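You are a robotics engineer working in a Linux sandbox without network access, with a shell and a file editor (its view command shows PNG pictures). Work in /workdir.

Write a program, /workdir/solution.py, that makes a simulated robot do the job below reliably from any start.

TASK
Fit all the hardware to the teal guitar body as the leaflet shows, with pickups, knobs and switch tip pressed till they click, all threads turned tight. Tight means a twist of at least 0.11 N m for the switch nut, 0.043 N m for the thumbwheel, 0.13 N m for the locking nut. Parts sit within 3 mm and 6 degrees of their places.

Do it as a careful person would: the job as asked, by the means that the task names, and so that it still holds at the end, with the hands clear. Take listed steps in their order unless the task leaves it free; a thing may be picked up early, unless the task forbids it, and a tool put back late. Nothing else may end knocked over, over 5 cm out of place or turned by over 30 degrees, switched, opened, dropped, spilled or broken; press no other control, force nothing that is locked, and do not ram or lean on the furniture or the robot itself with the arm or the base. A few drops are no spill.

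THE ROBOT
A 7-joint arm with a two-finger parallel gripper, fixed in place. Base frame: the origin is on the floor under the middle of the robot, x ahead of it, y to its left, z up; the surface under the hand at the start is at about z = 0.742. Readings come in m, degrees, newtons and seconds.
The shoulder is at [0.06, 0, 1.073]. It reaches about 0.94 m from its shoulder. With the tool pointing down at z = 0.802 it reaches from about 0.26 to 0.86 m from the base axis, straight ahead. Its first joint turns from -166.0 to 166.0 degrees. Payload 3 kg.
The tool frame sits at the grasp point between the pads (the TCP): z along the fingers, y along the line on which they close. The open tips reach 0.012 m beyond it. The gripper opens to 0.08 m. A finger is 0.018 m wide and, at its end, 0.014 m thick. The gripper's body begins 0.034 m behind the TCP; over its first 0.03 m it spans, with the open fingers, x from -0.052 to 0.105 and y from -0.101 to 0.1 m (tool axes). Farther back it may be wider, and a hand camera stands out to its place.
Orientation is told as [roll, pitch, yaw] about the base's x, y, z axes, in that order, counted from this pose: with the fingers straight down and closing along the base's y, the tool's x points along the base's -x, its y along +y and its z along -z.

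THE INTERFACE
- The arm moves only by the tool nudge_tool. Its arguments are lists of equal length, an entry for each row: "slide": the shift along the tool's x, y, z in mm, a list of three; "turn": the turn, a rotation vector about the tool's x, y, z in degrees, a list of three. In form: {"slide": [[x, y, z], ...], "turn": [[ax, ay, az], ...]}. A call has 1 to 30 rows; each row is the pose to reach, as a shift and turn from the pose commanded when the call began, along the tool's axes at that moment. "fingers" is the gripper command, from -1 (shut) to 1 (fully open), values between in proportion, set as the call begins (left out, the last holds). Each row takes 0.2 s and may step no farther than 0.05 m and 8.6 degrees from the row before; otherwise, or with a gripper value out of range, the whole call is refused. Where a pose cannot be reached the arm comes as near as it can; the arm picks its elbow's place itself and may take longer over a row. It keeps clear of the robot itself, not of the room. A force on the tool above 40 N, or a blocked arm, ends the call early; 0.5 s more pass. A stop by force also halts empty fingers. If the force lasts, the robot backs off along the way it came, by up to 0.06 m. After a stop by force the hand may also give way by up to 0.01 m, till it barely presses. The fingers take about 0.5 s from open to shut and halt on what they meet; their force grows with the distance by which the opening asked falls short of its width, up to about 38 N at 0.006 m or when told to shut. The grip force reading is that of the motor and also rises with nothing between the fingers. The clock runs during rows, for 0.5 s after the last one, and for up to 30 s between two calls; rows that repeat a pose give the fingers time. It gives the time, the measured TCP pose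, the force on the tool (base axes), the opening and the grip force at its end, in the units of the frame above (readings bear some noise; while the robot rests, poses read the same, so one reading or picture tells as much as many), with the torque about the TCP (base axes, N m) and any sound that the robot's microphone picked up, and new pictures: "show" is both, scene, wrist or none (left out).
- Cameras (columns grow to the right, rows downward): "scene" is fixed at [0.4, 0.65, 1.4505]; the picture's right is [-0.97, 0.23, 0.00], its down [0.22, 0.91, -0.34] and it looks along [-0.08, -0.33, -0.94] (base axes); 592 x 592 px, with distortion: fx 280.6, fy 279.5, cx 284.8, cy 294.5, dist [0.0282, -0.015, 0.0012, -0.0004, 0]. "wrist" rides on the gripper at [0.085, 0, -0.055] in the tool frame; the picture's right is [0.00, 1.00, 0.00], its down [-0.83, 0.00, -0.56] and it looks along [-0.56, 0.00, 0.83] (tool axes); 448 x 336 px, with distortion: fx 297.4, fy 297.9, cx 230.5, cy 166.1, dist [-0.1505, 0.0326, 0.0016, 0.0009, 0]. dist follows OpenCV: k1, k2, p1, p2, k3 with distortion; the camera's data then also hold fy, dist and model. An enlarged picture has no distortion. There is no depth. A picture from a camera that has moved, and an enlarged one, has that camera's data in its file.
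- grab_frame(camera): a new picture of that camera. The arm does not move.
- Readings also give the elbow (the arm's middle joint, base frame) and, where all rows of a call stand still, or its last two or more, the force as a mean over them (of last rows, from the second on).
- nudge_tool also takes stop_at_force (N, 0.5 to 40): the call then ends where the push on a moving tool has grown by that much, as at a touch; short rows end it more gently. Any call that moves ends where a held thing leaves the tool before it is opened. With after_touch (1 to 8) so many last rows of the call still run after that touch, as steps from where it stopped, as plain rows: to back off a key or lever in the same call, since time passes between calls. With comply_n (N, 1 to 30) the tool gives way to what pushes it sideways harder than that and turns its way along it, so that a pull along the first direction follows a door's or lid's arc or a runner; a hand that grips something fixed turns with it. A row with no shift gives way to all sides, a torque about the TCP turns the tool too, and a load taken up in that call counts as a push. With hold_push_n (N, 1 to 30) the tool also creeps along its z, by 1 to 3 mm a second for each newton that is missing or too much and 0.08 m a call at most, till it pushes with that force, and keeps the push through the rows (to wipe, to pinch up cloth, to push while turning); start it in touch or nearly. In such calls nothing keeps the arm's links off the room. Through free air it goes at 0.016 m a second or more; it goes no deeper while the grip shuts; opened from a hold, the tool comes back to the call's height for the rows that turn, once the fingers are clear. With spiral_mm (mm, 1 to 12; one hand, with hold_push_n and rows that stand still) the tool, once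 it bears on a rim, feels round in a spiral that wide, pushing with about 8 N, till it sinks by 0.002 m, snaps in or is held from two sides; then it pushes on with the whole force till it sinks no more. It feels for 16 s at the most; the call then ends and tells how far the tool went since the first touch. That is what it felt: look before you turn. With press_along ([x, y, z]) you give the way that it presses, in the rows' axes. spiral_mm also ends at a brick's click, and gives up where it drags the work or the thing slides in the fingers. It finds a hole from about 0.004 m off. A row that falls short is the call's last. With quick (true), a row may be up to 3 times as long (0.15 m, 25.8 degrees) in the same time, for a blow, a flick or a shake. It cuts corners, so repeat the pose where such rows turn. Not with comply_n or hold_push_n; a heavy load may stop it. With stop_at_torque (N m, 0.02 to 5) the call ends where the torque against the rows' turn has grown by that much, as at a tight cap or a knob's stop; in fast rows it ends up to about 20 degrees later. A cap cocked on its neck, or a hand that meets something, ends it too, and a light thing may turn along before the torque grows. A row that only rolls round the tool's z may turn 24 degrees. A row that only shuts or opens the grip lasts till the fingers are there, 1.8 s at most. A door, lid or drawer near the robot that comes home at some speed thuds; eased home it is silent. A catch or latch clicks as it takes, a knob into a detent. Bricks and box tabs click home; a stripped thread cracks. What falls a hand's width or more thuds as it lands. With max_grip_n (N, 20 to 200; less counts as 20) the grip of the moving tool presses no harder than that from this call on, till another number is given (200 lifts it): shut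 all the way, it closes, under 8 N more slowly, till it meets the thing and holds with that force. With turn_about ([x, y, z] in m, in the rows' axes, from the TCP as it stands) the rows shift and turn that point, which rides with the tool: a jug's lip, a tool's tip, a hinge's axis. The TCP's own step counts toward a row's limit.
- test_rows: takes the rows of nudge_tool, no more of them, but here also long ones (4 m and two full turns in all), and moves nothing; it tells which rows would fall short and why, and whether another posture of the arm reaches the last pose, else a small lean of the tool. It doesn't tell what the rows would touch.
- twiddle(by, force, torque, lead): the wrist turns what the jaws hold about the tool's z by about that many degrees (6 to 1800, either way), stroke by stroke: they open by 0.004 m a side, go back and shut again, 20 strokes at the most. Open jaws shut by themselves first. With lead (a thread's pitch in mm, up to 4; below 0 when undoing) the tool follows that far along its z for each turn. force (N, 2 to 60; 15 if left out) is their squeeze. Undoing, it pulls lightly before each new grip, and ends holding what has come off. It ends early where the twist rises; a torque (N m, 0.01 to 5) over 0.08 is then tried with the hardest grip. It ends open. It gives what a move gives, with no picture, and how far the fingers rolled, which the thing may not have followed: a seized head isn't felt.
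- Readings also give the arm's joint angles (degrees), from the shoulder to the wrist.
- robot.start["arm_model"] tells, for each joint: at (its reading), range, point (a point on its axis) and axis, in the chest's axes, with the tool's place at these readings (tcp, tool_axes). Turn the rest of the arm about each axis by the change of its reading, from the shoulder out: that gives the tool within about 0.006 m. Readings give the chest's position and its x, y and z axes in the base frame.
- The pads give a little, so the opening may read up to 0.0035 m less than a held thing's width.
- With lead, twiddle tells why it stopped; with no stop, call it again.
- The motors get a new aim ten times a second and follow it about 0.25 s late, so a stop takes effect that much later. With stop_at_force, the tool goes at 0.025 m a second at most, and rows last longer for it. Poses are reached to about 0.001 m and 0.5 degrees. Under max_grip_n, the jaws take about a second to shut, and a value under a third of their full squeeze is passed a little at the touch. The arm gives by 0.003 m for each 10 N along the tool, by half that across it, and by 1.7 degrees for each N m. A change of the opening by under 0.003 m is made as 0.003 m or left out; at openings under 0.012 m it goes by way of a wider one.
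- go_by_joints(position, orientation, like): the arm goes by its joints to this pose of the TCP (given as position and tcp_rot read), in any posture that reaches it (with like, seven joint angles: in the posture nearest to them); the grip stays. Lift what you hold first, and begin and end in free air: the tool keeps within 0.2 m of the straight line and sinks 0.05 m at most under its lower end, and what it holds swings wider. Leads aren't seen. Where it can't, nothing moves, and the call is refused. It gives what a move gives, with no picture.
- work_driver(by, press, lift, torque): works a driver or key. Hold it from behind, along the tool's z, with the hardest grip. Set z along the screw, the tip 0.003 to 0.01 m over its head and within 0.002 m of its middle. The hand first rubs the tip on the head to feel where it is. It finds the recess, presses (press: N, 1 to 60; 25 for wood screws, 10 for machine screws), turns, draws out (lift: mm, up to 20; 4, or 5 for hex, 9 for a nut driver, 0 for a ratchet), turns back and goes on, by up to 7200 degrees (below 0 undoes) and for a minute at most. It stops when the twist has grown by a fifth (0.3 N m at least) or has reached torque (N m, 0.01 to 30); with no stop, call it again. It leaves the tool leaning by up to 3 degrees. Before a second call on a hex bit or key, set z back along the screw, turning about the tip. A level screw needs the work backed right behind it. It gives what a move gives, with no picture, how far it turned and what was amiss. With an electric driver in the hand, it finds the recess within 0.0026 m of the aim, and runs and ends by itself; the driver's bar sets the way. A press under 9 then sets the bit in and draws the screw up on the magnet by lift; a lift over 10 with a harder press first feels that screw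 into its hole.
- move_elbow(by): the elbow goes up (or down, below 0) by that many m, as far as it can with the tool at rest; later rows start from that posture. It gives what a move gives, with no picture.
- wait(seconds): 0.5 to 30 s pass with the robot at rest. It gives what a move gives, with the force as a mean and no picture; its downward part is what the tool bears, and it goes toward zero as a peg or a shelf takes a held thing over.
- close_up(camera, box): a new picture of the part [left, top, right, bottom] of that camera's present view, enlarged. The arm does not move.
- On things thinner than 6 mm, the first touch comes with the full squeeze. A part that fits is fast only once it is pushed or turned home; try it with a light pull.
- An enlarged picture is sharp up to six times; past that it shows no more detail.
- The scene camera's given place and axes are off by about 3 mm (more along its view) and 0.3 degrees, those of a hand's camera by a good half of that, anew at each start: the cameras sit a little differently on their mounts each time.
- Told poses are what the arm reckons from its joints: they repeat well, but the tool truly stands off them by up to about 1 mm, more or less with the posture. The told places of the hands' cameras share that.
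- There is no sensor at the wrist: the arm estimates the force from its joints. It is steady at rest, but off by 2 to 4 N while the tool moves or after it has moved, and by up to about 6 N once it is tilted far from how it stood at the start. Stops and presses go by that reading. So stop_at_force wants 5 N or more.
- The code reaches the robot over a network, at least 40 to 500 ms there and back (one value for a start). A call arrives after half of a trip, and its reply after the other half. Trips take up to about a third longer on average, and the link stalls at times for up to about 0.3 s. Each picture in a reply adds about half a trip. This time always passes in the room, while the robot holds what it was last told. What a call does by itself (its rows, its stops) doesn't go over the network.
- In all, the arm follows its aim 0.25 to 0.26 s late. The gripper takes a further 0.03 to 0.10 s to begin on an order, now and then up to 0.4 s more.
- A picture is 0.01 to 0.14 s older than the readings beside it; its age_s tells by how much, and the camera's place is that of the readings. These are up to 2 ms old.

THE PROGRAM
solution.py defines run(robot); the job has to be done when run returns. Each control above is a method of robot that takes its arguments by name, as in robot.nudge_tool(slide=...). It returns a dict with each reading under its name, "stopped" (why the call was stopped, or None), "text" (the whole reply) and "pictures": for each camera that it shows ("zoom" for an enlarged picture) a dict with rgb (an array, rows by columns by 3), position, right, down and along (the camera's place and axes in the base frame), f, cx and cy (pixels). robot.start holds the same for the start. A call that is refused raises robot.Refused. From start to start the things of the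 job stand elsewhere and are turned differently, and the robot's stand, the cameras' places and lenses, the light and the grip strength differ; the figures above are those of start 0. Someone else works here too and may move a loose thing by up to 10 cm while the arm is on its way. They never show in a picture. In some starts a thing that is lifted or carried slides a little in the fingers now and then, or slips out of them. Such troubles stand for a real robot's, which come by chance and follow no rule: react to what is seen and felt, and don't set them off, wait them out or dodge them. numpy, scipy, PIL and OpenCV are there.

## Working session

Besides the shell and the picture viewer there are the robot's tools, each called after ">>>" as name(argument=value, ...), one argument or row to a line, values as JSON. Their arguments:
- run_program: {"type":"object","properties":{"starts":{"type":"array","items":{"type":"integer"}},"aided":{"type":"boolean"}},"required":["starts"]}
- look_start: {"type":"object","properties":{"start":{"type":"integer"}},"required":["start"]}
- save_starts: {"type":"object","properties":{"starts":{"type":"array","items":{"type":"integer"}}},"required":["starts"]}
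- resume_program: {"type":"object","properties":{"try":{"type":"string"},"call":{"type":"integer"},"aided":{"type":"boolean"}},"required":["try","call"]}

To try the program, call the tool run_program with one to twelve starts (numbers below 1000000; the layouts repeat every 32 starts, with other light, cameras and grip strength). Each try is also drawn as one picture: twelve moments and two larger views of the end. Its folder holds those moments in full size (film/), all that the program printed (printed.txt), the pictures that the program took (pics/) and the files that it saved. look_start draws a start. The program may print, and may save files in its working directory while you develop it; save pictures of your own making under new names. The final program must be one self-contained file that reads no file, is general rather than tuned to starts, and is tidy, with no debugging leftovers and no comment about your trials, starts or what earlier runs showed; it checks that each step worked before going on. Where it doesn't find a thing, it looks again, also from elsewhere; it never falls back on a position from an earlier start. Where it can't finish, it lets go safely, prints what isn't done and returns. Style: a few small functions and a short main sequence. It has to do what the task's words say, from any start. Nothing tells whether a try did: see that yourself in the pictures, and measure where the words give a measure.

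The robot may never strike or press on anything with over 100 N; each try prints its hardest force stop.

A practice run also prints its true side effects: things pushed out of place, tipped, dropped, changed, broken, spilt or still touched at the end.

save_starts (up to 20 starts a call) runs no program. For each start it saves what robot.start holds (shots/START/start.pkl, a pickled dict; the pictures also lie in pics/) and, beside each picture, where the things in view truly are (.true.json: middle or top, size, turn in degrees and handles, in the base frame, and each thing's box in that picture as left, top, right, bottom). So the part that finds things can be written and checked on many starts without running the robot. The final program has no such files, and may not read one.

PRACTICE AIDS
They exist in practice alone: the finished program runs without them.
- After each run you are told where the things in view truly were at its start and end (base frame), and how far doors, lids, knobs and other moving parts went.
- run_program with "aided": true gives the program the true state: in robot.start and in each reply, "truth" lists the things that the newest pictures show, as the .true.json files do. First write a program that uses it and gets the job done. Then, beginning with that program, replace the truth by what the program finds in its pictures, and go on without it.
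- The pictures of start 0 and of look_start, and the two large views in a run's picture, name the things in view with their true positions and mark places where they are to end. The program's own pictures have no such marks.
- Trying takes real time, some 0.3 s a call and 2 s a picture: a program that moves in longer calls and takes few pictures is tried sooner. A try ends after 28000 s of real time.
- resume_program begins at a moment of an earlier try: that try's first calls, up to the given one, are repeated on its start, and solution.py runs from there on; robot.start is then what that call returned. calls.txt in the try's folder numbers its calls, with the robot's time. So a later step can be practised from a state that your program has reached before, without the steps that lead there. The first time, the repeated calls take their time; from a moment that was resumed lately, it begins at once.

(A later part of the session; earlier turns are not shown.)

```bash
cd /workdir; cat src/d_fit.py src/e_find.py src/f_arm.py
```

```text
# ---------------------------------------------------------------- fitting shapes to pictures

COARSE = (1.5, 1.2, 1, 0.8, 0.6, 0.5)
FINE = (0.7, 0.5, 0.4, 0.3, 0.25, 0.2, 0.15, 0.12)


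def lookup(image, pixels):
    """Bilinear samples of an image at an array of pixel positions."""
    flat = pixels.reshape(-1, 2).astype(np.float32)
    padded = np.resize(flat, (len(flat) // 1024 + 1, 1024, 2))
    values = cv2.remap(image, padded, None, cv2.INTER_LINEAR, borderMode=cv2.BORDER_REPLICATE)
    return values.reshape((-1,) + image.shape[2:])[:len(flat)].reshape(pixels.shape[:-1] + image.shape[2:])


class View:
    """An undistorted picture and its camera's pose. Each screen is a cloud of points that blocks the sight."""

    def __init__(self, picture, frame, screens=()):
        self.rgb, self.frame, self.eye = picture["rgb"], frame, frame[:3, 3]
        self.f, self.centre = picture["f"], np.array([picture["cx"], picture["cy"]])
        self.clear = np.pad(np.ones(np.subtract(self.rgb.shape[:2], 8), np.uint8), 4)
        for pixels, depth in map(self.project, screens):
            if (depth > 20).any():
                cv2.fillConvexPoly(self.clear, cv2.convexHull(np.int32(pixels[depth > 20])), 0)

    def project(self, points):
        local = (points - self.eye) @ self.frame[:3, :3]
        depth = np.maximum(local[..., 2], 1.0)
        return self.centre + self.f * local[..., :2] / depth[..., None], depth

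    def sees(self, points):
        return lookup(self.clear, self.project(points)[0]) > 0

    def colour(self, points):
        """The median warmth, greenness and brightness at these points."""
        logs = np.log(lookup(self.rgb, self.project(points)[0]) + 25.0)
        return np.median(logs @ [(1, -0.5, 0), (0, 1, 1), (-1, -0.5, 0)], axis=-2)


def slopes(view, blur):
    """Gradients of the log colours, scaled so that a step reads as its height."""
    smooth = cv2.GaussianBlur(np.log(view.rgb.astype(np.float32) + 25), (0, 0), blur) * (blur * 2.5 / 8)
    return cv2.Sobel(smooth, -1, 1, 0), cv2.Sobel(smooth, -1, 0, 1)


def visible(shape, frame, view):
    eye = apply(inverse(frame), view.eye)
    edges = shape.edges[shape.facing(eye[None])[0]]
    if len(shape.blocks) > 1 or not shape.round:
        edges = edges[~shape.hides(edges[:, 0], eye)]
    return edges[view.sees(apply(frame, edges[:, 0]))]


def match(edges, frame, view, reach):
    """For each edge point: its place, the way across it, how far off the picture's edge is, and how clear."""
    points = apply(frame, edges[:, 0])
    across = unit(np.cross(points - view.eye, edges[:, 1] @ frame[:3, :3].T))
    pixels = view.project(points)[0]
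    normal = view.project(points + across)[0] - pixels
    scale, normal = np.linalg.norm(normal, axis=1) + 1e-6, unit(normal)[:, None]
    spread = np.clip(reach * scale.mean(), 0.8, 20)
    steps = np.arange(-int(2.5 * spread) - 2, int(2.5 * spread) + 3)
    gx, gy = (lookup(g, pixels[:, None] + normal * steps[:, None]) for g in slopes(view, 1.0 if spread < 6 else 2.0))
    with_edge = np.linalg.norm(gx * normal[..., :1] + gy * normal[..., 1:], axis=-1)
    against = np.linalg.norm(gx * normal[..., 1:] - gy * normal[..., :1], axis=-1)[:, 1:-1]
    left, middle, right = with_edge[:, :-2], with_edge[:, 1:-1], with_edge[:, 2:]
    peak = (middle > left) & (middle >= right)
    offsets = steps[1:-1] + 0.5 * peak * (left - right) / np.minimum(left - 2 * middle + right, -1e-9)
    strength = np.maximum(middle - 1.5 * against - 0.03, 0)
    weights = peak * strength / (strength + 0.1) * np.exp(-offsets ** 2 / 2 / spread ** 2)
    best = np.arange(len(points)), weights.argmax(1)
    return points, across, offsets[best] / scale, weights[best]


def refine(shape, frame, views, reaches, give, prior=None):
    """Fit a pose to the pictures' edges; give is how far it may leave the prior (three shifts, three turns).

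    Returns the share of the shape's edges that the pictures bear out, and the pose."""
    prior = frame if prior is None else prior
    stiffness = np.r_[1 / np.square(give), np.full(3 * len(views), 1 / 0.25 ** 2)]
    drifts, support = np.zeros((len(views), 3)), []
    for stage, reach in enumerate(reaches):
        if stage % 3 == 0:
            shown = [visible(shape, frame, view) for view in views]
        state = np.r_[frame[:3, 3] - prior[:3, 3], turn_vector(frame[:3, :3] @ prior[:3, :3].T), drifts.ravel()]
        matrix, pull, support = np.diag(stiffness), -stiffness * state, []
        for k, (view, edges) in enumerate(zip(views, shown)):
            if len(edges) < 8:
                continue
            points, across, offsets, weights = match(edges, shifted(frame, drifts[k]), view, reach)
            rows = np.zeros((len(points), len(state)))
            rows[:, :3] = rows[:, 6 + 3 * k:9 + 3 * k] = across
            rows[:, 3:6] = np.radians(np.cross(points - frame[:3, 3], across))
            weighted = rows.T * weights * min(1, 60 / len(points)) / (0.5 * reach) ** 2
            matrix, pull = matrix + weighted @ rows, pull + weighted @ offsets
            support.extend(weights)
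        step = np.linalg.solve(matrix, pull)
        frame = pose(frame[:3, 3] + step[:3], turn(step[3:6]) @ frame[:3, :3])
        drifts += step[6:].reshape(-1, 3)
    return (float(np.mean(support)) if support else 0.0), frame


def slide(shape, frame, views, spans, step):
    """The shift within these spans that lays the shape on the most edges."""
    shifts = grid(*(np.arange(-int(s / step), int(s / step) + 1) * step for s in spans))
    total = -1e-6 * np.linalg.norm(shifts, axis=1)
    for view in views:
        edges = visible(shape, frame, view)
        edges = edges[::len(edges) // 100 + 1]
        if len(edges) < 8:
            continue
        points = apply(frame, edges[:, 0])
        pixels, depth = view.project(points)
        along = unit(view.project(points + edges[:, 1] @ frame[:3, :3].T)[0] - pixels)
        spots = view.project(points + shifts[:, None])[0]
        gx, gy = (lookup(g, spots) for g in slopes(view, round(max(1.0, 0.55 * step * view.f / depth.mean()), 1)))
        strength = np.linalg.norm(gx * along[:, 1:] - gy * along[:, :1], axis=-1)
        strength = np.maximum(strength - np.linalg.norm(gx * along[:, :1] + gy * along[:, 1:], axis=-1), 0)
        total += (strength / (strength + 0.15)).mean(1)
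    return shifted(frame, shifts[total.argmax()])


def best(fits):
    return max(fits, key=lambda fit: fit[0])


def likeness(kind, frames, views, cast):
    """For each pose: how well the colour just inside the outline suits the kind of part, from 0 to 1."""
    points = np.array([apply(frame, kind.shape.inner) for frame in frames])
    shown = np.array([view.sees(points).mean(1) > 0.8 for view in views])
    misfit = np.sum(((np.array([view.colour(points) for view in views]) - cast - kind.colour) / (0.3, 0.13, 0.75)) ** 2, -1)
    return (shown / (1 + misfit ** 2)).sum(0) / np.maximum(shown.sum(0), 1)


def right_way_up(kind, frame, views):
    """The pose, turned over if the pictures show the part's underside at what was taken for its top."""
    sign, middle = telltale(kind.shape, kind.bore), sum(kind.shape.blocks[0][3:]) / 2

    def evidence(way):
        if not len(sign.edges):
            return way[2, 2]
        facing = [view for view in views if angle(view.eye - way[:3, 3], way[:3, 2] * (-1 if kind.bore else 1)) < 77]
        support = refine(sign, way, facing, (0.4, 0.3, 0.25), (0.3, 0.3, 0.3, 0.1, 0.1, 0.1))[0]
        return support - (0.3 if kind.bore else 0.12) if facing else 0

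    return max(frame, frame @ pose(2 * Z * middle, DOWN), key=evidence)


# ---------------------------------------------------------------- searching for parts

CELL, LAYER, LAYERS = 1.25, 2.5, 20
ROUND_LEANS = [(0, 0), (20, 0), (40, 0), (62, 0), (90, 0)]
LONG_LEANS = [(0, 0), (20, 0), (-20, 0), (0, 11), (0, -11), (90, 0), (-90, 0)]


def flatten(views, corner, cells):
    """Edge directions (as doubled angles) that pictures from one eye show on a level plane, and where they show it."""
    steps = (np.arange(2 * cells) - 0.5) * CELL / 2
    plane = (corner + grid(steps, steps, [0])).reshape(2 * cells, -1, 3)
    field = np.zeros(plane.shape, np.float32)
    for view in views:
        pixels, depth = view.project(plane)
        rgb = cv2.GaussianBlur(view.rgb, (0, 0), np.clip(0.2 * view.f / depth.mean(), 0.1, 4))
        smooth = cv2.GaussianBlur(np.log(lookup(rgb, pixels).astype(np.float32) + 25), (0, 0), 1.0)
        gy, gx = cv2.Sobel(smooth, -1, 1, 0), cv2.Sobel(smooth, -1, 0, 1)
        xx, yy, xy = (np.einsum("ijk,ijk->ij", a, b) for a, b in ((gx, gx), (gy, gy), (gx, gy)))
        field += np.dstack([yy - xx, -2 * xy, xx + yy + 0.2]) * (lookup(view.clear, pixels) / (xx + yy + 0.2))[..., None]
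    return cv2.resize(field / np.maximum(field[..., 2:], 1), (cells, cells), interpolation=cv2.INTER_AREA)


@functools.lru_cache(maxsize=None)
def templates(shape, lean):
    """For each heading of a leaning shape: its rotation, its middle's height, and edge points with their directions."""
    tilt, dip = lean
    yaws = range(0, 360, 360 // (1 + tilt // 5)) if shape.round else range(0, 180, 5)
    eyes, out = grid((-110, 110), (-110, 110), [350]), []
    for yaw in yaws:
        rotation = turn(Z * yaw) @ turn(X * dip) @ turn(Y * tilt)
        edges = shape.edges[np.nonzero(shape.facing(eyes @ rotation))[1], :2] @ rotation.T
        edges = edges[np.abs(edges[:, 1, 2]) < 0.7]
        bins = np.round(np.arctan2(edges[:, 1, 1], edges[:, 1, 0]) * 8 / np.pi).astype(int) % 8
        order = np.argsort(bins, kind="stable")
        shares = np.cumsum(np.bincount(bins)[bins[order]] ** -0.6)
        picks = order[np.searchsorted(shares, (np.arange(80) + 0.5) / 80 * shares[-1])]
        out.append((rotation, -(shape.points @ rotation[2]).min(), edges[picks, 0], bins[picks]))
    return out


class Volume:
    """The edges on which pictures from several eyes agree, in level layers above a square of the floor."""

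    def __init__(self, groups, centre, half, floor):
        self.groups, self.corner = groups, np.r_[np.subtract(centre, half), floor]
        cells = 2 * int(half / CELL)
        total = np.zeros((LAYERS, cells, cells, 3), np.float32)
        for views in groups:
            field, eye = flatten(views, self.corner + Z * 15, cells), views[0].eye - self.corner
            for k, scale in enumerate((eye[2] - np.arange(LAYERS) * LAYER) / (eye[2] - 15)):
                total[k] += cv2.warpAffine(field, np.c_[np.eye(2) * scale, eye[1::-1] / CELL * (1 - scale)], (cells, cells))
        self.edges = (total[..., 0] + 1j * total[..., 1]) / np.maximum(total[..., 2], min(len(groups), 2.5))
        self.strength = {shrink: self.by_direction(shrink) for shrink in (1, 2)}

    def by_direction(self, shrink):
        cells = self.edges.shape[1] // shrink
        edges = self.edges.reshape(LAYERS, cells, shrink, cells, shrink).mean((2, 4))
        edges = np.pad(edges, ((1, 12), (0, 0), (0, 0))).ravel()
        return [np.int16(np.maximum((edges * 1j ** (-k / 2)).real, -0.3) * 100) for k in range(8)]

    def ridges(self):
        """Points on the clear edges."""
        strength = np.abs(self.edges)
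        cells = np.argwhere(strength.max(0) > 0.62)
        return self.corner + np.c_[cells * CELL, strength.argmax(0)[tuple(cells.T)] * LAYER]

    def propose(self, shape, lean, count):
        """The poses at which a leaning shape best matches the edges, each with its score."""
        shrink = 1 if shape.round else 2
        cell, cells, options = CELL * shrink, self.edges.shape[1] // shrink, templates(shape, lean)
        top, choice = np.zeros((2, 8 * cells * cells), np.int16)
        for k, (_, height, points, bins) in enumerate(options):
            spots = np.round((points + Z * height) / (cell, cell, LAYER)).astype(int)
            total = np.zeros_like(top)
            for start, direction in zip(np.maximum((spots + (0, 0, 1)) @ (cells, 1, cells * cells), 0), bins):
                total += self.strength[shrink][direction][start:start + len(top)]
            choice[total > top] = k
            np.maximum(top, total, out=top)
        top, choice = top.reshape(8, cells, cells), choice.reshape(8, cells, cells)
        level, score = top.argmax(0), top.max(0)
        peaks = np.argwhere((score == ndimage.maximum_filter(score, 9)) & (score > 800))
        for i, j in peaks[np.argsort(-score[tuple(peaks.T)])[:count]]:
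            rotation, height = options[choice[level[i, j], i, j]][:2]
            place = (i + 0.5) * cell - CELL / 2, (j + 0.5) * cell - CELL / 2, level[i, j] * LAYER + height
            yield score[i, j] / 8000, pose(self.corner + place, rotation)

    def showing(self, shape, frame):
        """From each eye, the picture that shows most of a shape."""
        corners = np.r_[shape.box(frame, 0), shape.box(frame, 8)]
        shown = [best((view.sees(corners).sum(), view) for view in views) for views in self.groups]
        return [view for count, view in shown if count > 7]

    def find(self, kind, cast, count):
        """Likely poses of a kind of part at so many places, each with its score."""
        shape, views, guesses = kind.shape, sum(self.groups, []), []
        for lean in ROUND_LEANS if shape.round else LONG_LEANS:
            guesses += self.propose(shape, lean, 8 * count)
        if not guesses:
            return []
        scores, frames = zip(*guesses)
        scores, places, fits = scores * likeness(kind, frames, views, cast), [], []
        for k in np.argsort(-scores):
            place = next((place for place in places if apart(place[0][1], frames[k]) < 9), None)
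            if place:
                place.append((scores[k], frames[k]))
            elif len(places) < count and scores[k] > max(0.1, 0.4 * scores.max()):
                places.append([(scores[k], frames[k])])
        for place in places:
            views = self.showing(shape, place[0][1])
            support, frame = best(refine(shape, frame, views, COARSE, (3, 3, 3, 10, 10, 10))
                                  for score, frame in place[:6] if score > 0.6 * place[0][0])
            if len(views) > 1:
                fits.append((support * likeness(kind, [frame], views, cast)[0] ** 0.5, frame))
        return fits


# ---------------------------------------------------------------- the arm

LENS = pose((85, 0, -55), np.array([[0, 1, 0], [-0.8273, 0, -0.5618], [-0.5618, 0, 0.8273]]).T)
PALM = np.r_[grid((-22, 0, 22), np.linspace(-101, 101, 21), [-34]),
             grid((-31, 31), np.linspace(-101, 101, 11), (-60, -90, -120)),
             grid((-52, -40), (-40, -20, 0, 20, 40), (-43, -85)),
             grid((40, 60, 80, 97), (-16, 0, 16), [-46]), grid([107], (-16, 0, 16), (-70, -90)),
             grid((-50, 50), (-50, 50), (-160, -220))]


def finger_points(inner, outer):
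    """Points on the fingers, over the way their pads sweep between two openings."""
    side = np.r_[grid(np.linspace(-8, 8, 6), np.linspace(inner / 2 + 1, outer / 2 + 13, 8), [12]),
                 grid((-9, 9), np.linspace(inner / 2, outer / 2 + 14, 7), (9, -4)),
                 grid((-9, 0, 9), [outer / 2 + 14], [4]), grid((-9, 0, 9), [outer / 2 + 22], [-12]),
                 grid((-9, 0, 9), [outer / 2 + 28], [-22])]
    return np.r_[side, side * (1, -1, 1)]


class Arm:
    """The robot's controls, with poses told in a frame of choice."""

    def __init__(self, robot):
        start = robot.start
        self.robot, self.optics = robot, start["pictures"]["wrist"]
        self.origin, self.mount, self.clicks = pose(), LENS, 0
        self.shoulder = (start["chest position"] + np.dot(start["arm_model"]["point"][0], start["chest axes"])) * 1000
        self.note(start)

    def note(self, reply):
        rotation = Rotation.from_euler("xyz", reply["tcp_rot"], degrees=True).as_matrix() @ DOWN
        self.tool = inverse(self.origin) @ pose(np.array(reply["position"]) * 1000, rotation)
        self.width, (swivel, roll, self.wrist) = reply["grip_width"] * 1000, reply["joint angles"][2::2]
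        self.wound_up = abs(swivel) > 40 or abs(roll) > 120
        self.stopped, heard = reply["stopped"] or "", str(reply.get("heard"))
        self.clicks += heard.count("click") + heard.count("snap") - heard.count("pop")

    def rebase(self, frame):
        """Tell poses in this frame from now on."""
        back = inverse(frame)
        self.origin, self.tool, self.shoulder = self.origin @ frame, back @ self.tool, apply(back, self.shoulder)

    def posture(self, tool, wrist=-45.0):
        """Position, lean and yaw of a tool pose, the yaw unwrapped for a last joint near this angle."""
        lean = swing(-Z, tool[:3, 2])
        yaw, azimuth = heading(-(turn(-lean) @ tool[:3, 0])), heading(tool[:3, 3] - self.shoulder)
        return np.r_[tool[:3, 3], lean, azimuth - wrist + wrapped(yaw - azimuth + wrist)]

    def joints(self, tool):
        """For a tool pose with the elbow straight up: the wrist's distance from the shoulder and its three angles."""
        fingers = tool[:3, 2]
        forearm = knuckle = tool[:3, 3] - 207 * fingers - self.shoulder
        for _ in range(4):
            crank = unit(forearm - fingers * (forearm @ fingers))
            wrist = knuckle - 88 * crank
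            stretch, side = np.linalg.norm(wrist), unit((-wrist[1], wrist[0], 0))
            droop = np.arccos(min((stretch ** 2 + 393 ** 2 - 327 ** 2) / (2 * stretch * 393), 1)) + 0.211
            forearm = np.cos(droop) * wrist + np.sin(droop) * np.cross(side, wrist)
        twist = self.posture(tool)[6] - heading(tool[:3, 3] - self.shoulder)
        return (stretch, heading((fingers @ unit(np.cross(side, forearm)), fingers @ side)), angle(forearm, fingers),
                wrapped(heading((-crank @ tool[:3, 0], crank @ tool[:3, 1])) + twist) - twist)

    def overreach(self, tool):
        """By how much a pose is too far, too near or too twisted for the arm; below 0 where it is none of these."""
        stretch, roll, bend, spin = self.joints(tool)
        return max(stretch - 711, 280 - stretch, min(abs(roll) - 105, 50), 2 * (8 - bend), 2 * (abs(spin + 45) - 155))

    def path(self, goals, pace):
        """Poses in small steps from the present one through the goals."""
        poses, start = [], self.posture(self.tool, self.wrist)
        for end in map(self.posture, goals):
            span = end - start
            count = int(max(np.linalg.norm(span[:3]) / pace, (np.linalg.norm(span[3:6]) + abs(span[6])) / 8)) + 1
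            poses += [pose(q[:3], turn(q[3:6]) @ upright(q[6])) for q in np.linspace(start, end, count + 1)[1:]]
            start = end
        return poses

    def rows(self, poses, opening=None, **options):
        if opening is not None:
            options["fingers"] = float(np.clip(opening / 40 - 1, -1, 1))
        steps = [inverse(self.tool) @ step for step in poses]
        self.note(self.robot.nudge_tool(slide=[step[:3, 3].tolist() for step in steps],
                                        turn=[turn_vector(step[:3, :3]).tolist() for step in steps], **options))

    def move(self, *goals, pace=45.0, rest=1, **options):
        """Go through these poses, so many millimetres a row; tells whether the last was reached."""
        poses = self.path(goals, pace)
        poses += poses[-1:] * rest
        for first in range(0, len(poses), 28):
            rows = poses[first:first + 28]
            self.rows(rows if near(self.tool, rows[0], 49, 8.5) else [poses[first - 1]] + rows, **options)
            if self.stopped:
                return False
            if not near(self.tool, rows[-1], 1.2, 1):
                self.rows([self.tool])
            if not near(self.tool, rows[-1], 25, 6):
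                return False
        return near(self.tool, goals[-1], 4, 3)

    def rise(self, by, **options):
        return self.move(shifted(self.tool, Z * by), **{"pace": 12, "rest": 0, **options})

    def perch(self):
        """A pose high over the body in which the arm is at ease."""
        ahead = unit((np.array([60, 0, 0]) - self.shoulder) * (1, 1, 0))
        return pose(self.shoulder * (1, 1, 0) + 540 * ahead + 150 * Z, upright(heading(ahead)))

    def unwind(self):
        """Go by the joints to the perch, with the elbow straight above the line of the arm."""
        goal = self.origin @ self.perch()
        azimuth, angles = heading(goal[:3, 3]), Rotation.from_matrix(goal[:3, :3] @ DOWN).as_euler("xyz", degrees=True)
        self.note(self.robot.go_by_joints(position=(goal[:3, 3] / 1000).tolist(), orientation=angles.tolist(),
                                          like=[azimuth, 15, 0, 125, 0, 40, wrapped(azimuth - angles[2])]))

    def feel(self):
        """Feel round for the hole under a part that has landed on a rim, then take the push off."""
        self.rows([self.tool], hold_push_n=10, spiral_mm=2.5)
        self.rows([shifted(self.tool, Z * 3)])

    def grip(self, opening):
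        self.rows([self.tool], opening)

    def roll(self, by, sink, opening):
        """Set the fingers, then turn the upright tool clockwise about its axis as it sinks."""
        start, count = self.tool, int(abs(by) / 23) + 1
        shares = np.r_[0, 0, np.linspace(0, 1, count + 1)]
        self.rows([start @ pose(Z * sink * share, turn(Z * by * share)) for share in shares], opening)

    def shoot(self, points, screens=()):
        """An enlarged picture that takes in these points."""
        local = apply(inverse(self.tool @ self.mount), points)
        rays, lens = np.clip(local[:, :2] / np.maximum(local[:, 2:], 1), -1, 1), self.optics
        bend = np.polyval([lens["dist"][1], lens["dist"][0], 1], np.minimum((rays ** 2).sum(1, keepdims=True), 1.5))
        spots, size = (lens["cx"], lens["cy"]) + lens["f"] * rays * bend, np.array(lens["rgb"].shape[1::-1])
        low = np.clip(spots.min(0), 0, size - 40)
        box = np.r_[low, np.clip(spots.max(0), low + 40, size)]
        picture = self.robot.close_up(camera="wrist", box=box.tolist())["pictures"]["zoom"]
        axes = self.origin[:3, :3].T @ np.c_[picture["right"], picture["down"], picture["along"]]
        tool = pose(self.tool[:3, 3], Rotation.from_matrix(axes @ LENS[:3, :3].T).as_matrix())
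        fingers = [apply(tool, grid((-10, 10), (self.width / 2 + np.array([-1, 30])) * side, (13, -37))) for side in (-1, 1)]
        return View(picture, tool @ self.mount, fingers + list(screens))

    def shoot_hand(self, points):
        """The same for points in the tool's frame, and told in that frame."""
        view = self.shoot(apply(self.tool, points))
        return View(dict(rgb=view.rgb, f=view.f, cx=view.centre[0], cy=view.centre[1]), self.mount)
```

```bash
cd /workdir; cat src/g_bench.py src/h_look.py
```

```text
# ---------------------------------------------------------------- the bench and moving about over it

MAP_CORNER, MAP_CELL, MAP_SIZE = np.array([-720.0, -380.0]), 2.0, (720, 380)
LEAFLETS = [np.concatenate([grid(np.linspace(*xs, 9), [y], (TABLE, z)) for y, z in np.linspace(*zip(ys, zs), 7)])
            for xs, ys, zs in KEEP_OUT[:2]]


class Part:
    """A piece of hardware, where it was last seen, and the grasps that have failed on it."""

    def __init__(self, name, frame, score):
        self.name, self.kind, self.shape = name, KINDS[name], KINDS[name].shape
        self.frame, self.score, self.failed = frame, score, []

    def covers(self, points, margin):
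        return self.shape.distance(apply(inverse(self.frame), points)) < margin

    def overlaps(self, other):
        gap = np.linalg.norm(self.frame[:2, 3] - other.frame[:2, 3])
        return gap < 7 or gap < 110 and any(
            a.covers(apply(b.frame, b.shape.inner * 0.8), 0.5).any() for a, b in ((self, other), (other, self)))

    @property
    def lowest(self):
        return apply(self.frame, self.shape.points)[:, 2].min()

    @property
    def tilt(self):
        return angle(self.frame[:3, 2], Z)


def map_cells(points):
    cells = np.round((points[..., :2] - MAP_CORNER) / MAP_CELL).astype(int)
    return tuple(np.moveaxis(np.clip(cells, 0, np.subtract(MAP_SIZE, 1)), -1, 0))


def bare_heights():
    """The heights of the bench with the bare body and the furniture on it."""
    heights = np.full(MAP_SIZE, TABLE, np.float32)
    cv2.fillPoly(heights, [np.int32(np.c_[map_cells(OUTLINE)[::-1]])], 0)
    for seat in CAVITIES:
        (left, right), (front, back) = map_cells(seat.shape.box(pose(seat.spot), 0)[[0, -1]])
        heights[left + 1:right, front + 1:back] = CAVITY_FLOOR
    for xs, ys, zs in KEEP_OUT:
        (left, right), (front, back) = map_cells(np.c_[xs, ys])
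        heights[left:right + 1, front:back + 1] = np.linspace(*zs, back + 1 - front)
    for seat in POSTS + STUDS + POTS + [SWITCH]:
        points = seat.shape.points + seat.spot
        np.maximum.at(heights, map_cells(points), points[:, 2])
    return heights


class Relief:
    """A height map of things that the hand must not touch."""

    def __init__(self, heights, clouds):
        heights = heights.copy()
        for points in clouds:
            np.maximum.at(heights, map_cells(points), points[:, 2])
        self.maps = [cv2.dilate(heights, cv2.getStructuringElement(cv2.MORPH_ELLIPSE, (k, k))) for k in (1, 3, 9)]

    def depths(self, points):
        """How deep the points dip into the map as it is, a little widened, and widened further."""
        cells = map_cells(points)
        return np.maximum([(heights[cells] - points[..., 2]).max() for heights in self.maps], 0)


class Bench:
    """What is known of the work: the parts, the measured seats and the things in the way."""

    def __init__(self, robot):
        self.arm, self.heights, self.clutter = Arm(robot), bare_heights(), np.zeros((0, 3))
        self.loose, self.fitted, self.seats, self.leads = [], [], {}, {}
        self.cast, self.load = np.zeros(3), None

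    def missing(self):
        """How many parts of each kind are still to be fitted."""
        return collections.Counter(step.name for step in STEPS) - collections.Counter(p.name for p in self.fitted)

    def likely(self, name):
        """The loose parts of this name, the surest first."""
        return sorted((part for part in self.loose if part.name == name), key=lambda part: -part.score)

    def relief(self, without=None, floor=TABLE):
        loose = [part for name, count in self.missing().items() for part in self.likely(name)[:count]]
        parts = [part for part in loose + self.fitted if part is not without and part.score > 0.3]
        return Relief(np.maximum(self.heights, floor), [apply(part.frame, part.shape.points) for part in parts])

    def lose(self, part, place):
        """Forget a part that is not where it was taken to be, and keep the place as a lead."""
        self.loose = [other for other in self.loose if other is not part]
        self.leads.setdefault(part.name, []).append(place[:2])


def route(bench, goal, opening):
    """The simplest way to a pose that keeps the hand and its load clear, and whether it is tight all the same."""
    arm, relief = bench.arm, bench.relief(floor=-20)
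    hand = np.r_[PALM, finger_points(0, arm.width), finger_points(opening, opening)]
    if bench.load:
        hand = np.r_[hand, apply(bench.load.frame, bench.load.shape.points[::7])]

    def raised(tool, level, front):
        return pose((tool[0, 3], min(tool[1, 3], front), max(tool[2, 3], level)), tool[:3, :3])

    options = []
    for level, front in [(None, None)] + [(z, y) for y in (np.inf, 90, 0) for z in (20, 70, 130)]:
        way = [goal] if level is None else [raised(arm.tool, level, np.inf), raised(arm.tool, level, front),
                                            raised(goal, level, front), raised(goal, level, np.inf), goal]
        poses = arm.path(way, 14)
        depths = np.minimum([relief.depths(apply(tool, hand) - Z * 8) for tool in poses], 20)
        strain = sum(np.clip(arm.overreach(tool), 0, 20) for tool in poses)
        options.append((depths.sum(0) @ (20, 3, 0.4) + 2 * strain + len(options), way, depths[:, 0].max() > 12))
        if options[-1][0] < len(options):
            break
    return min(options, key=lambda option: option[0])[1:]


def travel(bench, goal, **options):
    """Go to a pose, slowly where the way is tight, and by way of the perch if it fails; tells whether it got there."""
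    arm = bench.arm
    for attempt in range(2):
        way, tight = route(bench, goal, options.get("opening", arm.width))
        guard = dict(stop_at_force=12) if tight or attempt else {}
        if arm.move(*way, **options, **guard):
            return True
        if not attempt and (not bench.load or holding(bench)):
            unwind(bench)
        else:
            return False


def unwind(bench):
    """Take the hand to the perch and bring the arm's joints back to the middle of their ranges."""
    arm = bench.arm
    way, tight = route(bench, arm.perch(), arm.width)
    arm.move(*way, **(dict(stop_at_force=12) if tight else {}))
    if arm.tool[2, 3] > 90 and arm.tool[1, 3] < 130:
        arm.unwind()


def viewpoints(bench, target, distance, slant, count):
    """Tool poses from which the camera looks at a target from well-spread sides."""
    arm, relief, options = bench.arm, bench.relief(), []
    hand, gaze = np.r_[PALM, finger_points(80, 80)], turn(-Y * 28) @ Z
    for side in range(0, 360, 15):
        for roll, lean in ((0, slant), (40, slant), (-40, slant), (80, slant), (-80, slant), (0, slant + 15),
                           (60, slant + 15), (-60, slant + 15), (110, slant), (-110, slant)):
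            back, rotation = turn(Z * side) @ turn(Y * lean) @ Z, upright(side + 180 + roll)
            rotation = turn(swing(rotation @ gaze, -back)) @ rotation
            tool = pose(target + back * distance - rotation @ LENS[:3, 3], rotation)
            sight = target + np.outer(np.linspace(35, distance, 20), back) - Z * 8
            if arm.overreach(tool) < 0 and not relief.depths(np.r_[apply(tool, hand) - Z * 15, sight])[2]:
                options.append((side, tool, abs(roll) / 5 + lean - slant + abs(wrapped(side + 90)) / 15))
                break
    chosen = []

    def merit(option):
        return min([abs(wrapped(option[0] - side)) for side, _, _ in chosen] + [90]) - option[2]

    for _ in range(min(count, len(options))):
        chosen.append(max(options, key=merit))
    for _ in range(len(chosen)):
        chosen.pop(0)
        chosen.append(max(options, key=merit))
    tools = sorted((tool for _, tool, _ in chosen), key=lambda tool: arm.posture(tool)[6])
    yaw = arm.posture(arm.tool, arm.wrist)[6]
    return min(tools, tools[::-1], key=lambda order: sum(abs(arm.posture(tool)[6] - yaw) for tool in order[:1]))


def photograph(bench, boxes, distance, slant, count):
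    """Pictures of these clouds of points from several sides, a list for each side."""
    groups = []
    if bench.arm.wound_up:
        unwind(bench)
    for tool in viewpoints(bench, np.concatenate(boxes).mean(0), distance, slant, count):
        travel(bench, tool, rest=2, opening=80)
        groups.append([bench.arm.shoot(box, LEAFLETS) for box in boxes])
    return groups


def close_views(bench, shape, frame, margin, count=2):
    return sum(photograph(bench, [shape.box(frame, margin)], 150 + shape.size[1] / 4, 33, count), [])


# ---------------------------------------------------------------- finding the body, the seats and the parts

def teal_patch(picture):
    """How well, and at what pose in the base frame, the body's outline covers teal in a plain picture."""
    axis = np.arange(-1000, 1000, 5.0)
    rays = grid(axis, axis, [BODY_TOP - 6]).reshape(len(axis), -1, 3) - np.array(picture["position"]) * 1000
    rays = rays @ np.c_[picture["right"], picture["down"]] / np.maximum(rays @ picture["along"], 1)[..., None]
    bend = np.polyval([picture["dist"][1], picture["dist"][0], 1], np.minimum((rays ** 2).sum(-1, keepdims=True), 2.2))
    pixels = np.clip((picture["cx"], picture["cy"]) + picture["f"] * rays * bend, -9, 9999)
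    inside = ((pixels > 0) & (pixels < picture["rgb"].shape[1::-1])).all(-1)
    hue, saturation, value = cv2.split(cv2.cvtColor(lookup(picture["rgb"], pixels), cv2.COLOR_RGB2HSV))
    teal = (inside & (hue > 50) & (hue < 93) & (saturation > 45) & (value > 50)).T.astype(np.float32)
    fits = []
    for yaw in range(0, 360, 3):
        corners = np.int32((OUTLINE @ turn(Z * yaw)[:2, :2].T / 5 + 50) * 16)
        body = cv2.fillPoly(np.zeros((101, 101), np.float32), [corners], 1, shift=4)
        rim = cv2.dilate(body, np.ones((9, 9))) - body
        _, score, _, spot = cv2.minMaxLoc(cv2.filter2D(teal, -1, body / body.sum() - 0.7 * rim / rim.sum()))
        fits.append((score, pose((*axis[list(spot)], BODY_TOP), turn(Z * yaw))))
    return best(fits)


def sight_body(arm):
    """The body's rough pose from the scene camera, or else from the hand camera as the arm looks about."""
    start, fits = arm.tool, [teal_patch(arm.robot.start["pictures"]["scene"])]
    for sweep in (-25, 25, -50, 50):
        if best(fits)[0] > 0.45:
            break
        arm.move(pose(rotation=turn(Z * sweep)) @ start)
        fits += [teal_patch(arm.robot.grab_frame(camera=camera)["pictures"][camera]) for camera in ("scene", "wrist")]
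    return best(fits)[1]


def calibrate(bench):
    """Find how the hand camera sits on its mount from a sight of the finger pads against the body."""
    arm, fits = bench.arm, []
    for yaw in (180, 90, 20):
        travel(bench, pose((50, 0, 85), upright(yaw) @ turn(Y * 44)), rest=2, opening=80)
        shape = pads(arm.width)
        views = [arm.shoot_hand(Y * side * (arm.width / 2 + 7) + grid(*[(-14, 14)] * 3)) for side in (-1, 1)]
        seen = slide(shape, pose(), views, (7, 7, 7), 1.0)
        fits.append(refine(shape, seen, views, (1, 0.8) + FINE, (3, 3, 3, 0.02, 0.02, 0.02), pose()))
        if fits[-1][0] > 0.55:
            break
    arm.mount = inverse(best(fits)[1]) @ LENS


def find_body(bench):
    """Make the body's frame the working one, fixed by the two pickup cavities."""
    arm, outlines = bench.arm, Shape(2.0)
    for seat in CAVITIES:
        outlines.add(pose(seat.spot), *seat.shape.edges[::2].transpose(1, 0, 2))
    arm.rebase(sight_body(arm))
    calibrate(bench)
    for span in (60, 90, 120):
        views = sum(photograph(bench, [outlines.box(pose(), (span - 10, span - 10, 0))], 240 + span, 22, 2), [])
        guesses = [slide(outlines, pose(rotation=turn(Z * yaw)), views, (span, span, 0), 3.0) for yaw in range(-6, 7, 3)]
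        support, body = best(refine(outlines, guess, views, (3, 2) + COARSE, (20, 20, 1, 0.02, 0.02, 9)) for guess in guesses)
        if support > 0.45:
            top = apply(body, grid(np.linspace(-110, 60, 18), (-55, 55), [0]))
            bench.cast = np.mean([view.colour(top) for view in views], axis=0) - TEAL
            return arm.rebase(pose(body[:3, 3], turn(Z * heading(body[:3, 0]))))
    raise Trouble("the guitar body was not found")


def measure_seat(bench, seat):
    """Where a post, stud, shaft or cavity stands, measured from close by while it is still bare."""
    nominal = pose(seat.spot)
    for count in (2, 3, 4):
        if seat in bench.seats:
            break
        views = close_views(bench, seat.shape, nominal, 7, count)
        guess = slide(seat.shape, nominal, views, (3.5, 3.5, 1.5), 0.7)
        support, frame = refine(seat.shape, guess, views, FINE, (3, 3, 1, 0.1, 0.1, 0.1 if seat.shape.round else 1))
        if support > 0.3:
            bench.seats[seat] = frame
    if seat not in bench.seats:
        raise Trouble("its place on the body was not found")
    return bench.seats[seat]


def measure_place(bench, step):
    """The pose on the body's top over which a step's part belongs."""
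    frames = [measure_seat(bench, seat) for seat in step.seats]
    along = frames[0][:3, 3] - frames[1][:3, 3] if len(frames) == 2 else frames[0][:3, 1]
    return pose(np.mean(frames, axis=0)[:3, 3], turn(Z * (heading(along) - 90)))


def survey(bench, centre):
    """Photograph a patch of the bench and bring the parts and obstacles known in it up to date."""
    half, centre = 160, np.clip(centre, (-560, -150), (560, 200))
    if abs(centre[0]) < 270:
        centre[1] = min(centre[1], 90)
    floors = (TABLE, -23, -2) if abs(centre[0]) < 300 else (TABLE,)
    quarters = [grid((-15 * i, half * i), (-15 * j, half * j), (TABLE, floors[-1] + 25)) + (*centre, 0)
                for i in (-1, 1) for j in (-1, 1)]
    groups, found = photograph(bench, quarters, 385, 24, 4), []
    if len(groups) < 2:
        return
    for floor in floors[::-1]:
        volume = Volume(groups, centre, half, floor)
        found += [Part(name, frame, score) for name, count in bench.missing().items()
                  for score, frame in volume.find(KINDS[name], bench.cast, count + 2) if score > 0.15]
    found = [part for part in found if -6 < part.lowest - bench.heights[map_cells(part.frame[:3, 3])] < 30]
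    found += [part for part in bench.loose if np.abs(part.frame[:2, 3] - centre).max() > half - 60]
    bench.loose = []
    for part in sorted(found, key=lambda part: -part.score):
        if len(bench.likely(part.name)) < 5 and not any(part.overlaps(other) for other in bench.loose + bench.fitted):
            bench.loose.append(part)
    bench.clutter = np.concatenate([points[(np.abs(points[:, :2] - centre).max(1) < half - 25) == fresh]
                                    for points, fresh in ((bench.clutter, False), (volume.ridges(), True))])


def inspect(bench, part):
    """Measure a part from close by; tells whether it is there."""
    shape, give = part.shape, (3, 3, 3, 10, 10, 10)
    views = close_views(bench, shape, part.frame, 12, 2 if part.tilt < 15 and part.score > 0.4 else 3)
    if len(views) < 2:
        return False
    guesses = [refine(shape, slide(shape, part.frame, views, (4, 4, 3), 1.0), views, COARSE[2:], give)]
    if guesses[0][0] < 0.6:
        floor = max(part.lowest - 11, TABLE)
        volume = Volume([[view] for view in views], part.frame[:2, 3], shape.size[1] / 2 + 25, floor)
        guesses += volume.find(part.kind, bench.cast, 2)
    support, frame = best(refine(shape, guess, views, FINE, give) for _, guess in guesses)
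    part.score = support * likeness(part.kind, [frame], views, bench.cast)[0] ** 0.3
    if part.score < (0.25 if shape.round or shape.size[0] < 20 else 0.36):
        return False
    part.frame = right_way_up(part.kind, frame, views)
    return True


def locate(bench, name):
    """A loose part of this name, measured from close by; the search widens until one is found."""
    patches, refuted = list(PATCHES[:4] * bool(bench.fitted) + PATCHES[4:]), []
    for _ in range(30):
        part = next((part for part in bench.likely(name)
                     if sum(apart(part.frame, frame) < 15 for frame in refuted) < 2), None)
        promising = part is not None and part.score > 0.4
        if bench.leads.get(name) and not promising:
            survey(bench, bench.leads[name].pop())
        elif part:
            if inspect(bench, part):
                return part
            refuted += [part.frame] * (1 if promising else 2)
            bench.loose.remove(part)
            if promising:
                bench.lose(part, part.frame[:3, 3])
        elif patches:
            survey(bench, patches.pop(0))
        else:
            break
    raise Trouble("it was not found")
```

```bash
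cd /workdir; cat src/i_grasp.py src/j_fit.py
```

```text
# ---------------------------------------------------------------- picking up and setting down

MOST_LEAN = 48
PAD_SWEEP = grid((-6, -2, 2, 6), np.arange(-45, 45, 0.75), (-2, 4, 7, 9.6))


def laid(rotation, up):
    """A long part's axes, renamed so that z is whichever of its four long sides faces most nearly this way."""
    return max((rotation @ turn(Y * roll) for roll in (0, 90, 180, 270)), key=lambda axes: axes[:, 2] @ up)


def grasp_options(part):
    """Tool poses that would grasp a part, and what is awkward about each, the least awkward first."""
    size = part.shape.size
    if part.shape.round:
        axes = turn(Z * heading(part.frame[:3, 2])) @ turn(Y * part.tilt)
        spins, slides = [(spin, 0) for spin in range(0, 360, 10)], (0, -3, 3, -6, 6)
    else:
        axes, slides = laid(part.frame[:3, :3], Z), np.array([0, -0.15, 0.15, -0.3, 0.3]) * size[1]
        spins = [(90 + spin + skew, abs(skew) + spin % 180 / 2)
                 for spin in range(0, 360, 90 if size[1] < 70 else 180) for skew in (0, -12, 12, -24, 24)]
    spin, pitch, roll = grid(range(len(spins)), range(-176, 180, 8), (0, -9, 9, -18, 18, -27, 27)).T
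    spin, skew = np.array(spins)[spin].T
    rotations = axes @ Rotation.from_euler("ZYX", np.c_[spin, 180 + pitch, roll], degrees=True).as_matrix()
    lean = np.degrees(np.arccos(np.clip(-rotations[:, 2, 2], -1, 1)))
    left_over = np.maximum(np.abs(pitch) - MOST_LEAN, 0)
    topples = left_over > np.degrees(np.arctan2(size[0], size[2])) - 12
    awkward = 0.25 * lean + 1.5 * np.abs(roll) + skew + 0.5 * left_over + 30 * topples
    options = [(awkward[k] + 2 * abs(extra) + 0.5 * abs(along) + 25 * bool(along or pitch[k]), k, along, extra)
               for k in np.nonzero(lean < 50)[0] for along in slides
               for extra in (0, -1.5, 1.2, *(-4.5, -9)[:int(size[2] / 12)])]
    for cost, k, along, extra in sorted(options):
        depth = extra + (min(part.kind.lift, 9) if pitch[k] and part.shape.round else part.kind.lift)
        spot = part.frame[:3, 3] + along * (rotations[k][:, 0] if part.shape.round else axes[:, 1])
        yield cost, pose(spot - rotations[k][:, 2] * depth, rotations[k])


def in_fingers(part, tool):
    """The pose in the tool's frame that a part takes as the pads close on it."""
    held = inverse(tool) @ part.frame
    if part.shape.round:
        align = swing(held[:3, 2], held[:3, 2] * (1, 0, 1))
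    else:
        across = held[:3, np.abs(held[1, :3]).argmax()]
        align = swing(across, Y * np.sign(across[1]))
    return pose(held[:3, 3] * (1, 0, 1), turn(align) @ held[:3, :3])


def standing(up):
    """The tool's rotation that brings a direction in its frame as near to the vertical as the hand can lean."""
    lean = swing(upright(180) @ up, Z)
    return turn(unit(lean) * min(np.linalg.norm(lean), MOST_LEAN)) @ upright(180)


def breadth(part, held):
    """The size of the part's main block along the line on which the fingers close, were it held like this."""
    (_, core, radius, low, high), line = part.shape.blocks[0], np.abs(held[1, :3])
    return 2 * (core @ line[:2] + radius * np.hypot(*line[:2])) + (high - low) * line[2]


def pinch(part, tool):
    """Where along their way the two pads would meet a part, or None if they would miss its flanks."""
    held, back = in_fingers(part, tool), inverse(part.frame) @ tool
    swept = apply(back, PAD_SWEEP)
    inside = part.shape.distance(swept) < 0.3
    if inside.any() and np.ptp(swept[inside] @ held[1, :3]) > 0.96 * breadth(part, held) - 1:
        return PAD_SWEEP[inside, 1].min(), PAD_SWEEP[inside, 1].max()


def plan_grasp(bench, part):
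    """The least awkward grasp that is within reach and clear of other things: its pose and the opening for it."""
    arm, relief, plans = bench.arm, bench.relief(part), [(400, None, None)]
    clutter = Relief(np.full(MAP_SIZE, TABLE), [bench.clutter[~part.covers(bench.clutter, 4)]])
    cloud = apply(part.frame, part.shape.points[::5])
    floor = part.lowest + min(part.kind.lift + part.shape.size[2] / 2 - 12.2, 0.5)
    for cost, tool in grasp_options(part):
        if cost > plans[-1][0]:
            break
        strain = arm.overreach(tool)
        cost += 0.3 * max(strain + 20, 0) + 20 * sum(near(tool, failed, 8, 25) for failed in part.failed)
        palm = relief.depths(apply(tool, np.r_[PALM, PALM[::3] - Z * 25])) @ (20, 3, 0.4)
        flanks = cost + palm < plans[-1][0] and strain < 0 and pinch(part, tool)
        local = apply(inverse(tool), cloud)
        if not flanks or np.ptp(flanks) > 72 or local[:, 2].min() < -28:
            continue
        tool, width = tool @ pose(Y * np.mean(flanks)), np.ptp(flanks)
        fingers = apply(tool, finger_points(width - 2, width + 7))
        cost += palm + relief.depths(np.r_[fingers, fingers[::3] - tool[:3, 2] * 25]) @ (20, 3, 0.4)
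        cost += np.minimum(clutter.depths(fingers), 6) @ (1.5, 1, 0.4) + 8 * max(floor - fingers[:, 2].min(), 0)
        cost += 0.005 * abs(arm.posture(tool)[6] - 90)
        if part.shape.round and part.tilt > 50:
            down = standing(part.frame[:3, 2] @ tool[:3, :3])[2]
            cost += 4 * max((local @ down).min() - (finger_points(0, 0) @ down).min(), 0)
        if cost < plans[-1][0]:
            plans.append((cost, tool, width + 7))
    if len(plans) == 1:
        raise Trouble("it lies where the hand cannot take it")
    return plans[-1][1:]


def holding(bench):
    """Whether the fingers still hold the load; if they don't, it is noted as lost here."""
    arm, part = bench.arm, bench.load
    if part and arm.width < 0.6 * breadth(part, part.frame):
        bench.lose(part, arm.tool[:3, 3])
        bench.load = None
    return bench.load is not None


def release(bench):
    arm, part = bench.arm, bench.load
    part.frame, part.score, part.failed, bench.load = arm.tool @ part.frame, 1, [], None
    arm.grip(arm.width + 8)


def pick(bench, part):
    """Grasp a part and lift it; tells whether it came."""
    arm, (tool, opening) = bench.arm, plan_grasp(bench, part)
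    part.failed.append(tool)
    if not travel(bench, tool @ pose(-Z * 35), opening=opening):
        return False
    if arm.move(tool @ pose(-Z * 12), pace=10, stop_at_force=9) or apart(arm.tool, tool) < 14:
        arm.move(tool, pace=3, stop_at_force=8) or arm.move(tool, pace=1, stop_at_force=8)
    if pinch(part, arm.tool @ pose(Z * 1.6)):
        held = in_fingers(part, arm.tool)
        arm.grip(0)
        if breadth(part, held) - 4 < arm.width < opening - 4:
            bench.loose.remove(part)
            bench.clutter = bench.clutter[~part.covers(bench.clutter, 4)]
            part.frame, bench.load = held, part
            arm.rise(35)
            return holding(bench)
        arm.grip(opening)
    arm.move(tool @ pose(-Z * 35), pace=12)
    return False


def measure_load(bench):
    """Look how the load sits between the fingers."""
    part, fits = bench.load, []
    view = bench.arm.shoot_hand(part.shape.box(part.frame, 6))
    for pitch in (0, -12, 12, -25, 25):
        guess = pose(part.frame[:3, 3], turn(Y * pitch) @ part.frame[:3, :3])
        guess = slide(part.shape, guess, [view], (4.5, 0, 4.5), 0.6)
        support, frame = refine(part.shape, guess, [view], FINE, (2, 0.3, 2, 2, 8, 2), part.frame)
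        fits.append((support - 0.01 * apart(frame, part.frame) - 0.002 * angle(frame[:3, 2], part.frame[:3, 2]), frame))
    part.frame = best(fits + [(0.2, part.frame)])[1]


def held_plainly(part):
    """Whether the load sits upright and centred in the fingers, ready to be fitted."""
    (along, _, depth), square = part.frame[:3, 3], part.shape.round or abs(part.frame[1, 0]) > 0.9
    return (square and angle(part.frame[:3, 2], -Z) < 10 and abs(along) < 2 + part.shape.size[1] / 15
            and -2.5 < depth - part.kind.lift < 4)


def resting_pose(bench, yaw):
    """The tool pose that stands the load on the free place, as upright as the hand can lean."""
    part = bench.load
    up = part.frame[:3, 2] if part.shape.round else laid(part.frame[:3, :3], -Z)[:, 2]
    rotation = turn(Z * yaw) @ standing(up)
    lowest = (np.r_[apply(part.frame, part.shape.points), finger_points(*[bench.arm.width] * 2)] @ rotation[2]).min()
    return pose(REST - rotation @ part.frame[:3, 3] * (1, 1, 0) - Z * lowest, rotation)


def set_down(bench):
    """Put the load down on the free place of the body's top."""
    arm, part, relief = bench.arm, bench.load, bench.relief()
    hand = np.r_[PALM, finger_points(arm.width, arm.width + 8), apply(part.frame, part.shape.inner)]

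    def cost(yaw):
        tool = resting_pose(bench, yaw)
        strain = arm.overreach(tool)
        return relief.depths(apply(tool, hand)) @ (20, 3, 1) + abs(yaw) / 60 + 1000 * (strain > 0) + max(strain + 40, 0)

    yaw = min(range(-180, 180, 15), key=cost)
    travel(bench, shifted(resting_pose(bench, yaw), Z * 30))
    if not holding(bench):
        return
    measure_load(bench)
    goal = resting_pose(bench, yaw)
    arm.move(shifted(goal, Z * 7), pace=8)
    arm.move(shifted(goal, -Z * 8), pace=1.5, stop_at_force=6)
    release(bench)
    arm.rise(40)
    if part.tilt < 45:
        part.frame = pose(REST + Z * part.shape.size[2] / 2, turn(swing(part.frame[:3, 2], Z)) @ part.frame[:3, :3])
    bench.loose.append(part)


def topple(bench, part):
    """Roll a long part that lies on its side over its lower edge, with the fingertips on the edge above it."""
    arm, (_, core, radius, low, high) = bench.arm, part.shape.blocks[0]
    ahead = unit(np.cross(part.frame[:3, 1], Z))
    ahead *= -np.copysign(1, ahead @ part.frame[:3, 2])
    corners = apply(part.frame, grid((-core[0] - radius, core[0] + radius), [0], (low, high)))
    edge, axis = corners[(corners @ (ahead - Z)).argmax()], np.cross(Z, ahead)
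    lever, rotation = Z * np.ptp(corners[:, 2]) - ahead * 3, upright(heading(ahead) % 180)
    start = pose(edge + lever + ahead * 7.5 + Z * 12, rotation)
    if travel(bench, shifted(start, Z * 25), opening=30):
        arm.move(shifted(start, Z * 5), pace=6)
        if not arm.move(shifted(start, -Z * 6), pace=1, stop_at_force=6):
            arm.move(*(shifted(arm.tool, turn(axis * tip) @ lever - lever - Z) for tip in range(0, 61, 10)), pace=3)
            part.frame = pose(edge - ahead * 4, turn(axis * 90)) @ shifted(part.frame, -edge)
        arm.rise(35)


def fetch(bench, name):
    """Get a part into a plain grasp, by way of the free place if it lies badly."""
    for _ in range(12):
        part = locate(bench, name)
        if not part.shape.round and part.tilt > 55 and np.linalg.norm((part.frame[:3, 3] - REST)[:2]) < 14:
            topple(bench, part)
        elif pick(bench, part):
            if held_plainly(part):
                return part
            set_down(bench)
    raise Trouble("it could not be picked up")


# ---------------------------------------------------------------- fitting

TWIST = 0.19  # N m, more than any of the threads needs
TURNS = 6  # from a thread's start to its end


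def over(part, place, height):
    """The tool pose that holds the load upright at this height over its place."""
    rotation = turn(swing(upright(90) @ part.frame[:3, 2], Z)) @ upright(90)
    if not part.shape.round:
        askew = wrapped(2 * (heading(place[:3, 1]) - heading(rotation @ part.frame[:3, 1]))) / 2
        rotation = turn(Z * askew) @ rotation
    return pose(place[:3, 3] + Z * height - rotation @ part.frame[:3, 3], rotation)


def lower(bench, step, place):
    """Bring the load down onto its seat, feeling round if it lands on the rim; tells whether it went on."""
    arm, part, clicks = bench.arm, bench.load, bench.arm.clicks

    def way_left():
        return (arm.tool @ part.frame)[2, 3] - place[2, 3] - step.touch

    travel(bench, over(part, place, step.over + 14))
    for _ in range(3):
        if not holding(bench):
            return False
        measure_load(bench)
        if not held_plainly(part):
            return False
        arm.move(over(part, place, step.over + 7), pace=8)
        arm.move(over(part, place, step.over + 2.5), pace=4)
        for attempt, force in enumerate((7, 14, 14, 14)):
            if attempt > 1:
                arm.feel()
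            beyond = 1 if step.action == "lay" else 6
            arm.move(shifted(arm.tool, -Z * (way_left() + beyond)), pace=2, stop_at_force=force)
            if way_left() < 1.8 or arm.clicks > clicks or not holding(bench):
                return holding(bench)
        arm.rise(step.over + 10 - step.touch - way_left(), pace=6)
    return False


def press(arm, clicks):
    """Press down until there is one more click than counted."""
    for force in (20, 30):
        if arm.clicks <= clicks:
            arm.move(shifted(arm.tool, -Z * 22), pace=1.5, stop_at_force=force)


def push(bench, part, clicks):
    """Press a part home with the shut fingertips."""
    top = part.frame[:3, 3] + Z * part.shape.size[2] / 2
    travel(bench, pose(top + Z * 45, upright(90)), opening=0)
    bench.arm.move(pose(top + Z * 18, upright(90)), pace=8)
    press(bench.arm, clicks)
    bench.arm.rise(30)


def screw(arm, step, place, height):
    """Run a threaded part down in long strokes, then tighten it; tells whether the twist was felt."""
    kind, pitch = KINDS[step.name], (step.touch - step.home) / TURNS
    width = kind.shape.size[0]

    def centre(height, yaw):
        arm.move(pose(place[:3, 3] + Z * (height + kind.lift), upright(yaw)), pace=8, opening=width + 9)

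    centre(height, 90)
    for _ in range(int((height - step.home) / pitch * 360 / 285)):
        arm.roll(-185 - arm.wrist, 0, width + 9)
        arm.rows([pose(place[:3, 3] + Z * (height + kind.lift), upright(arm.posture(arm.tool)[6]))])
        arm.roll(285, pitch * 285 / 360, width - 4)
        height -= pitch * 285 / 360
    arm.roll(-45 - arm.wrist, 0, width + 9)
    centre(step.home + 0.7, 135)
    arm.note(arm.robot.twiddle(by=480, force=32, torque=TWIST, lead=pitch))
    return "torque asked" in arm.stopped


def finish(bench, step, place, part, clicks):
    """Fasten a part that sits on its seat and look whether it is home."""
    arm, height = bench.arm, step.touch
    for attempt in range(3):
        fast = screw(arm, step, place, height) if step.action == "screw" else step.action == "lay"
        if step.action == "press" and attempt:
            push(bench, part, clicks)
        arm.rise(40)
        fast = fast or step.action == "press" and arm.clicks > clicks
        part.frame, part.score = shifted(place, Z * (step.home if fast else height)), 1
        if not inspect(bench, part):
            if fast and step.action != "lay":
                return True
            bench.lose(part, place[:3, 3])
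            return False
        x, y, height = part.frame[:3, 3] - place[:3, 3]
        seated = np.hypot(x, y) < 2.5 and part.tilt < 6
        if fast and (step.action == "press" or seated and height < step.home + 2):
            return True
        if step.action == "lay" or not seated:
            bench.loose.append(part)
            return False
    raise Trouble("it would not go home")


def assemble(bench, step):
    """Do one step of the leaflet."""
    arm, place = bench.arm, measure_place(bench, step)
    for _ in range(6):
        part, clicks = fetch(bench, step.name), arm.clicks
        if lower(bench, step, place):
            if step.action == "press":
                press(arm, clicks)
            release(bench)
            if finish(bench, step, place, part, clicks):
                part.frame, part.score = shifted(place, Z * step.home), 1
                return bench.fitted.append(part)
        elif holding(bench):
            set_down(bench)
    raise Trouble("it would not go onto its place")


def withdraw(bench):
    """Put down what is held and take the hand clear."""
    if holding(bench):
        set_down(bench)
    travel(bench, pose((0, -120, 200), upright(90)))


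def run(robot):
    bench = Bench(robot)
    try:
        find_body(bench)
    except Trouble as trouble:
        return print(f"Nothing is fitted: {trouble}.")
    try:
        for centre in PATCHES[:4]:
            survey(bench, centre)
        for step in STEPS:
            assemble(bench, step)
        print("All the hardware is fitted.")
    except (Trouble, robot.Refused) as trouble:
        left = [step.name for step in STEPS[len(bench.fitted):]]
        print(f"Stopped at the {left[0]}: {trouble}. Not fitted: {', '.join(left)}.")
    withdraw(bench)
```

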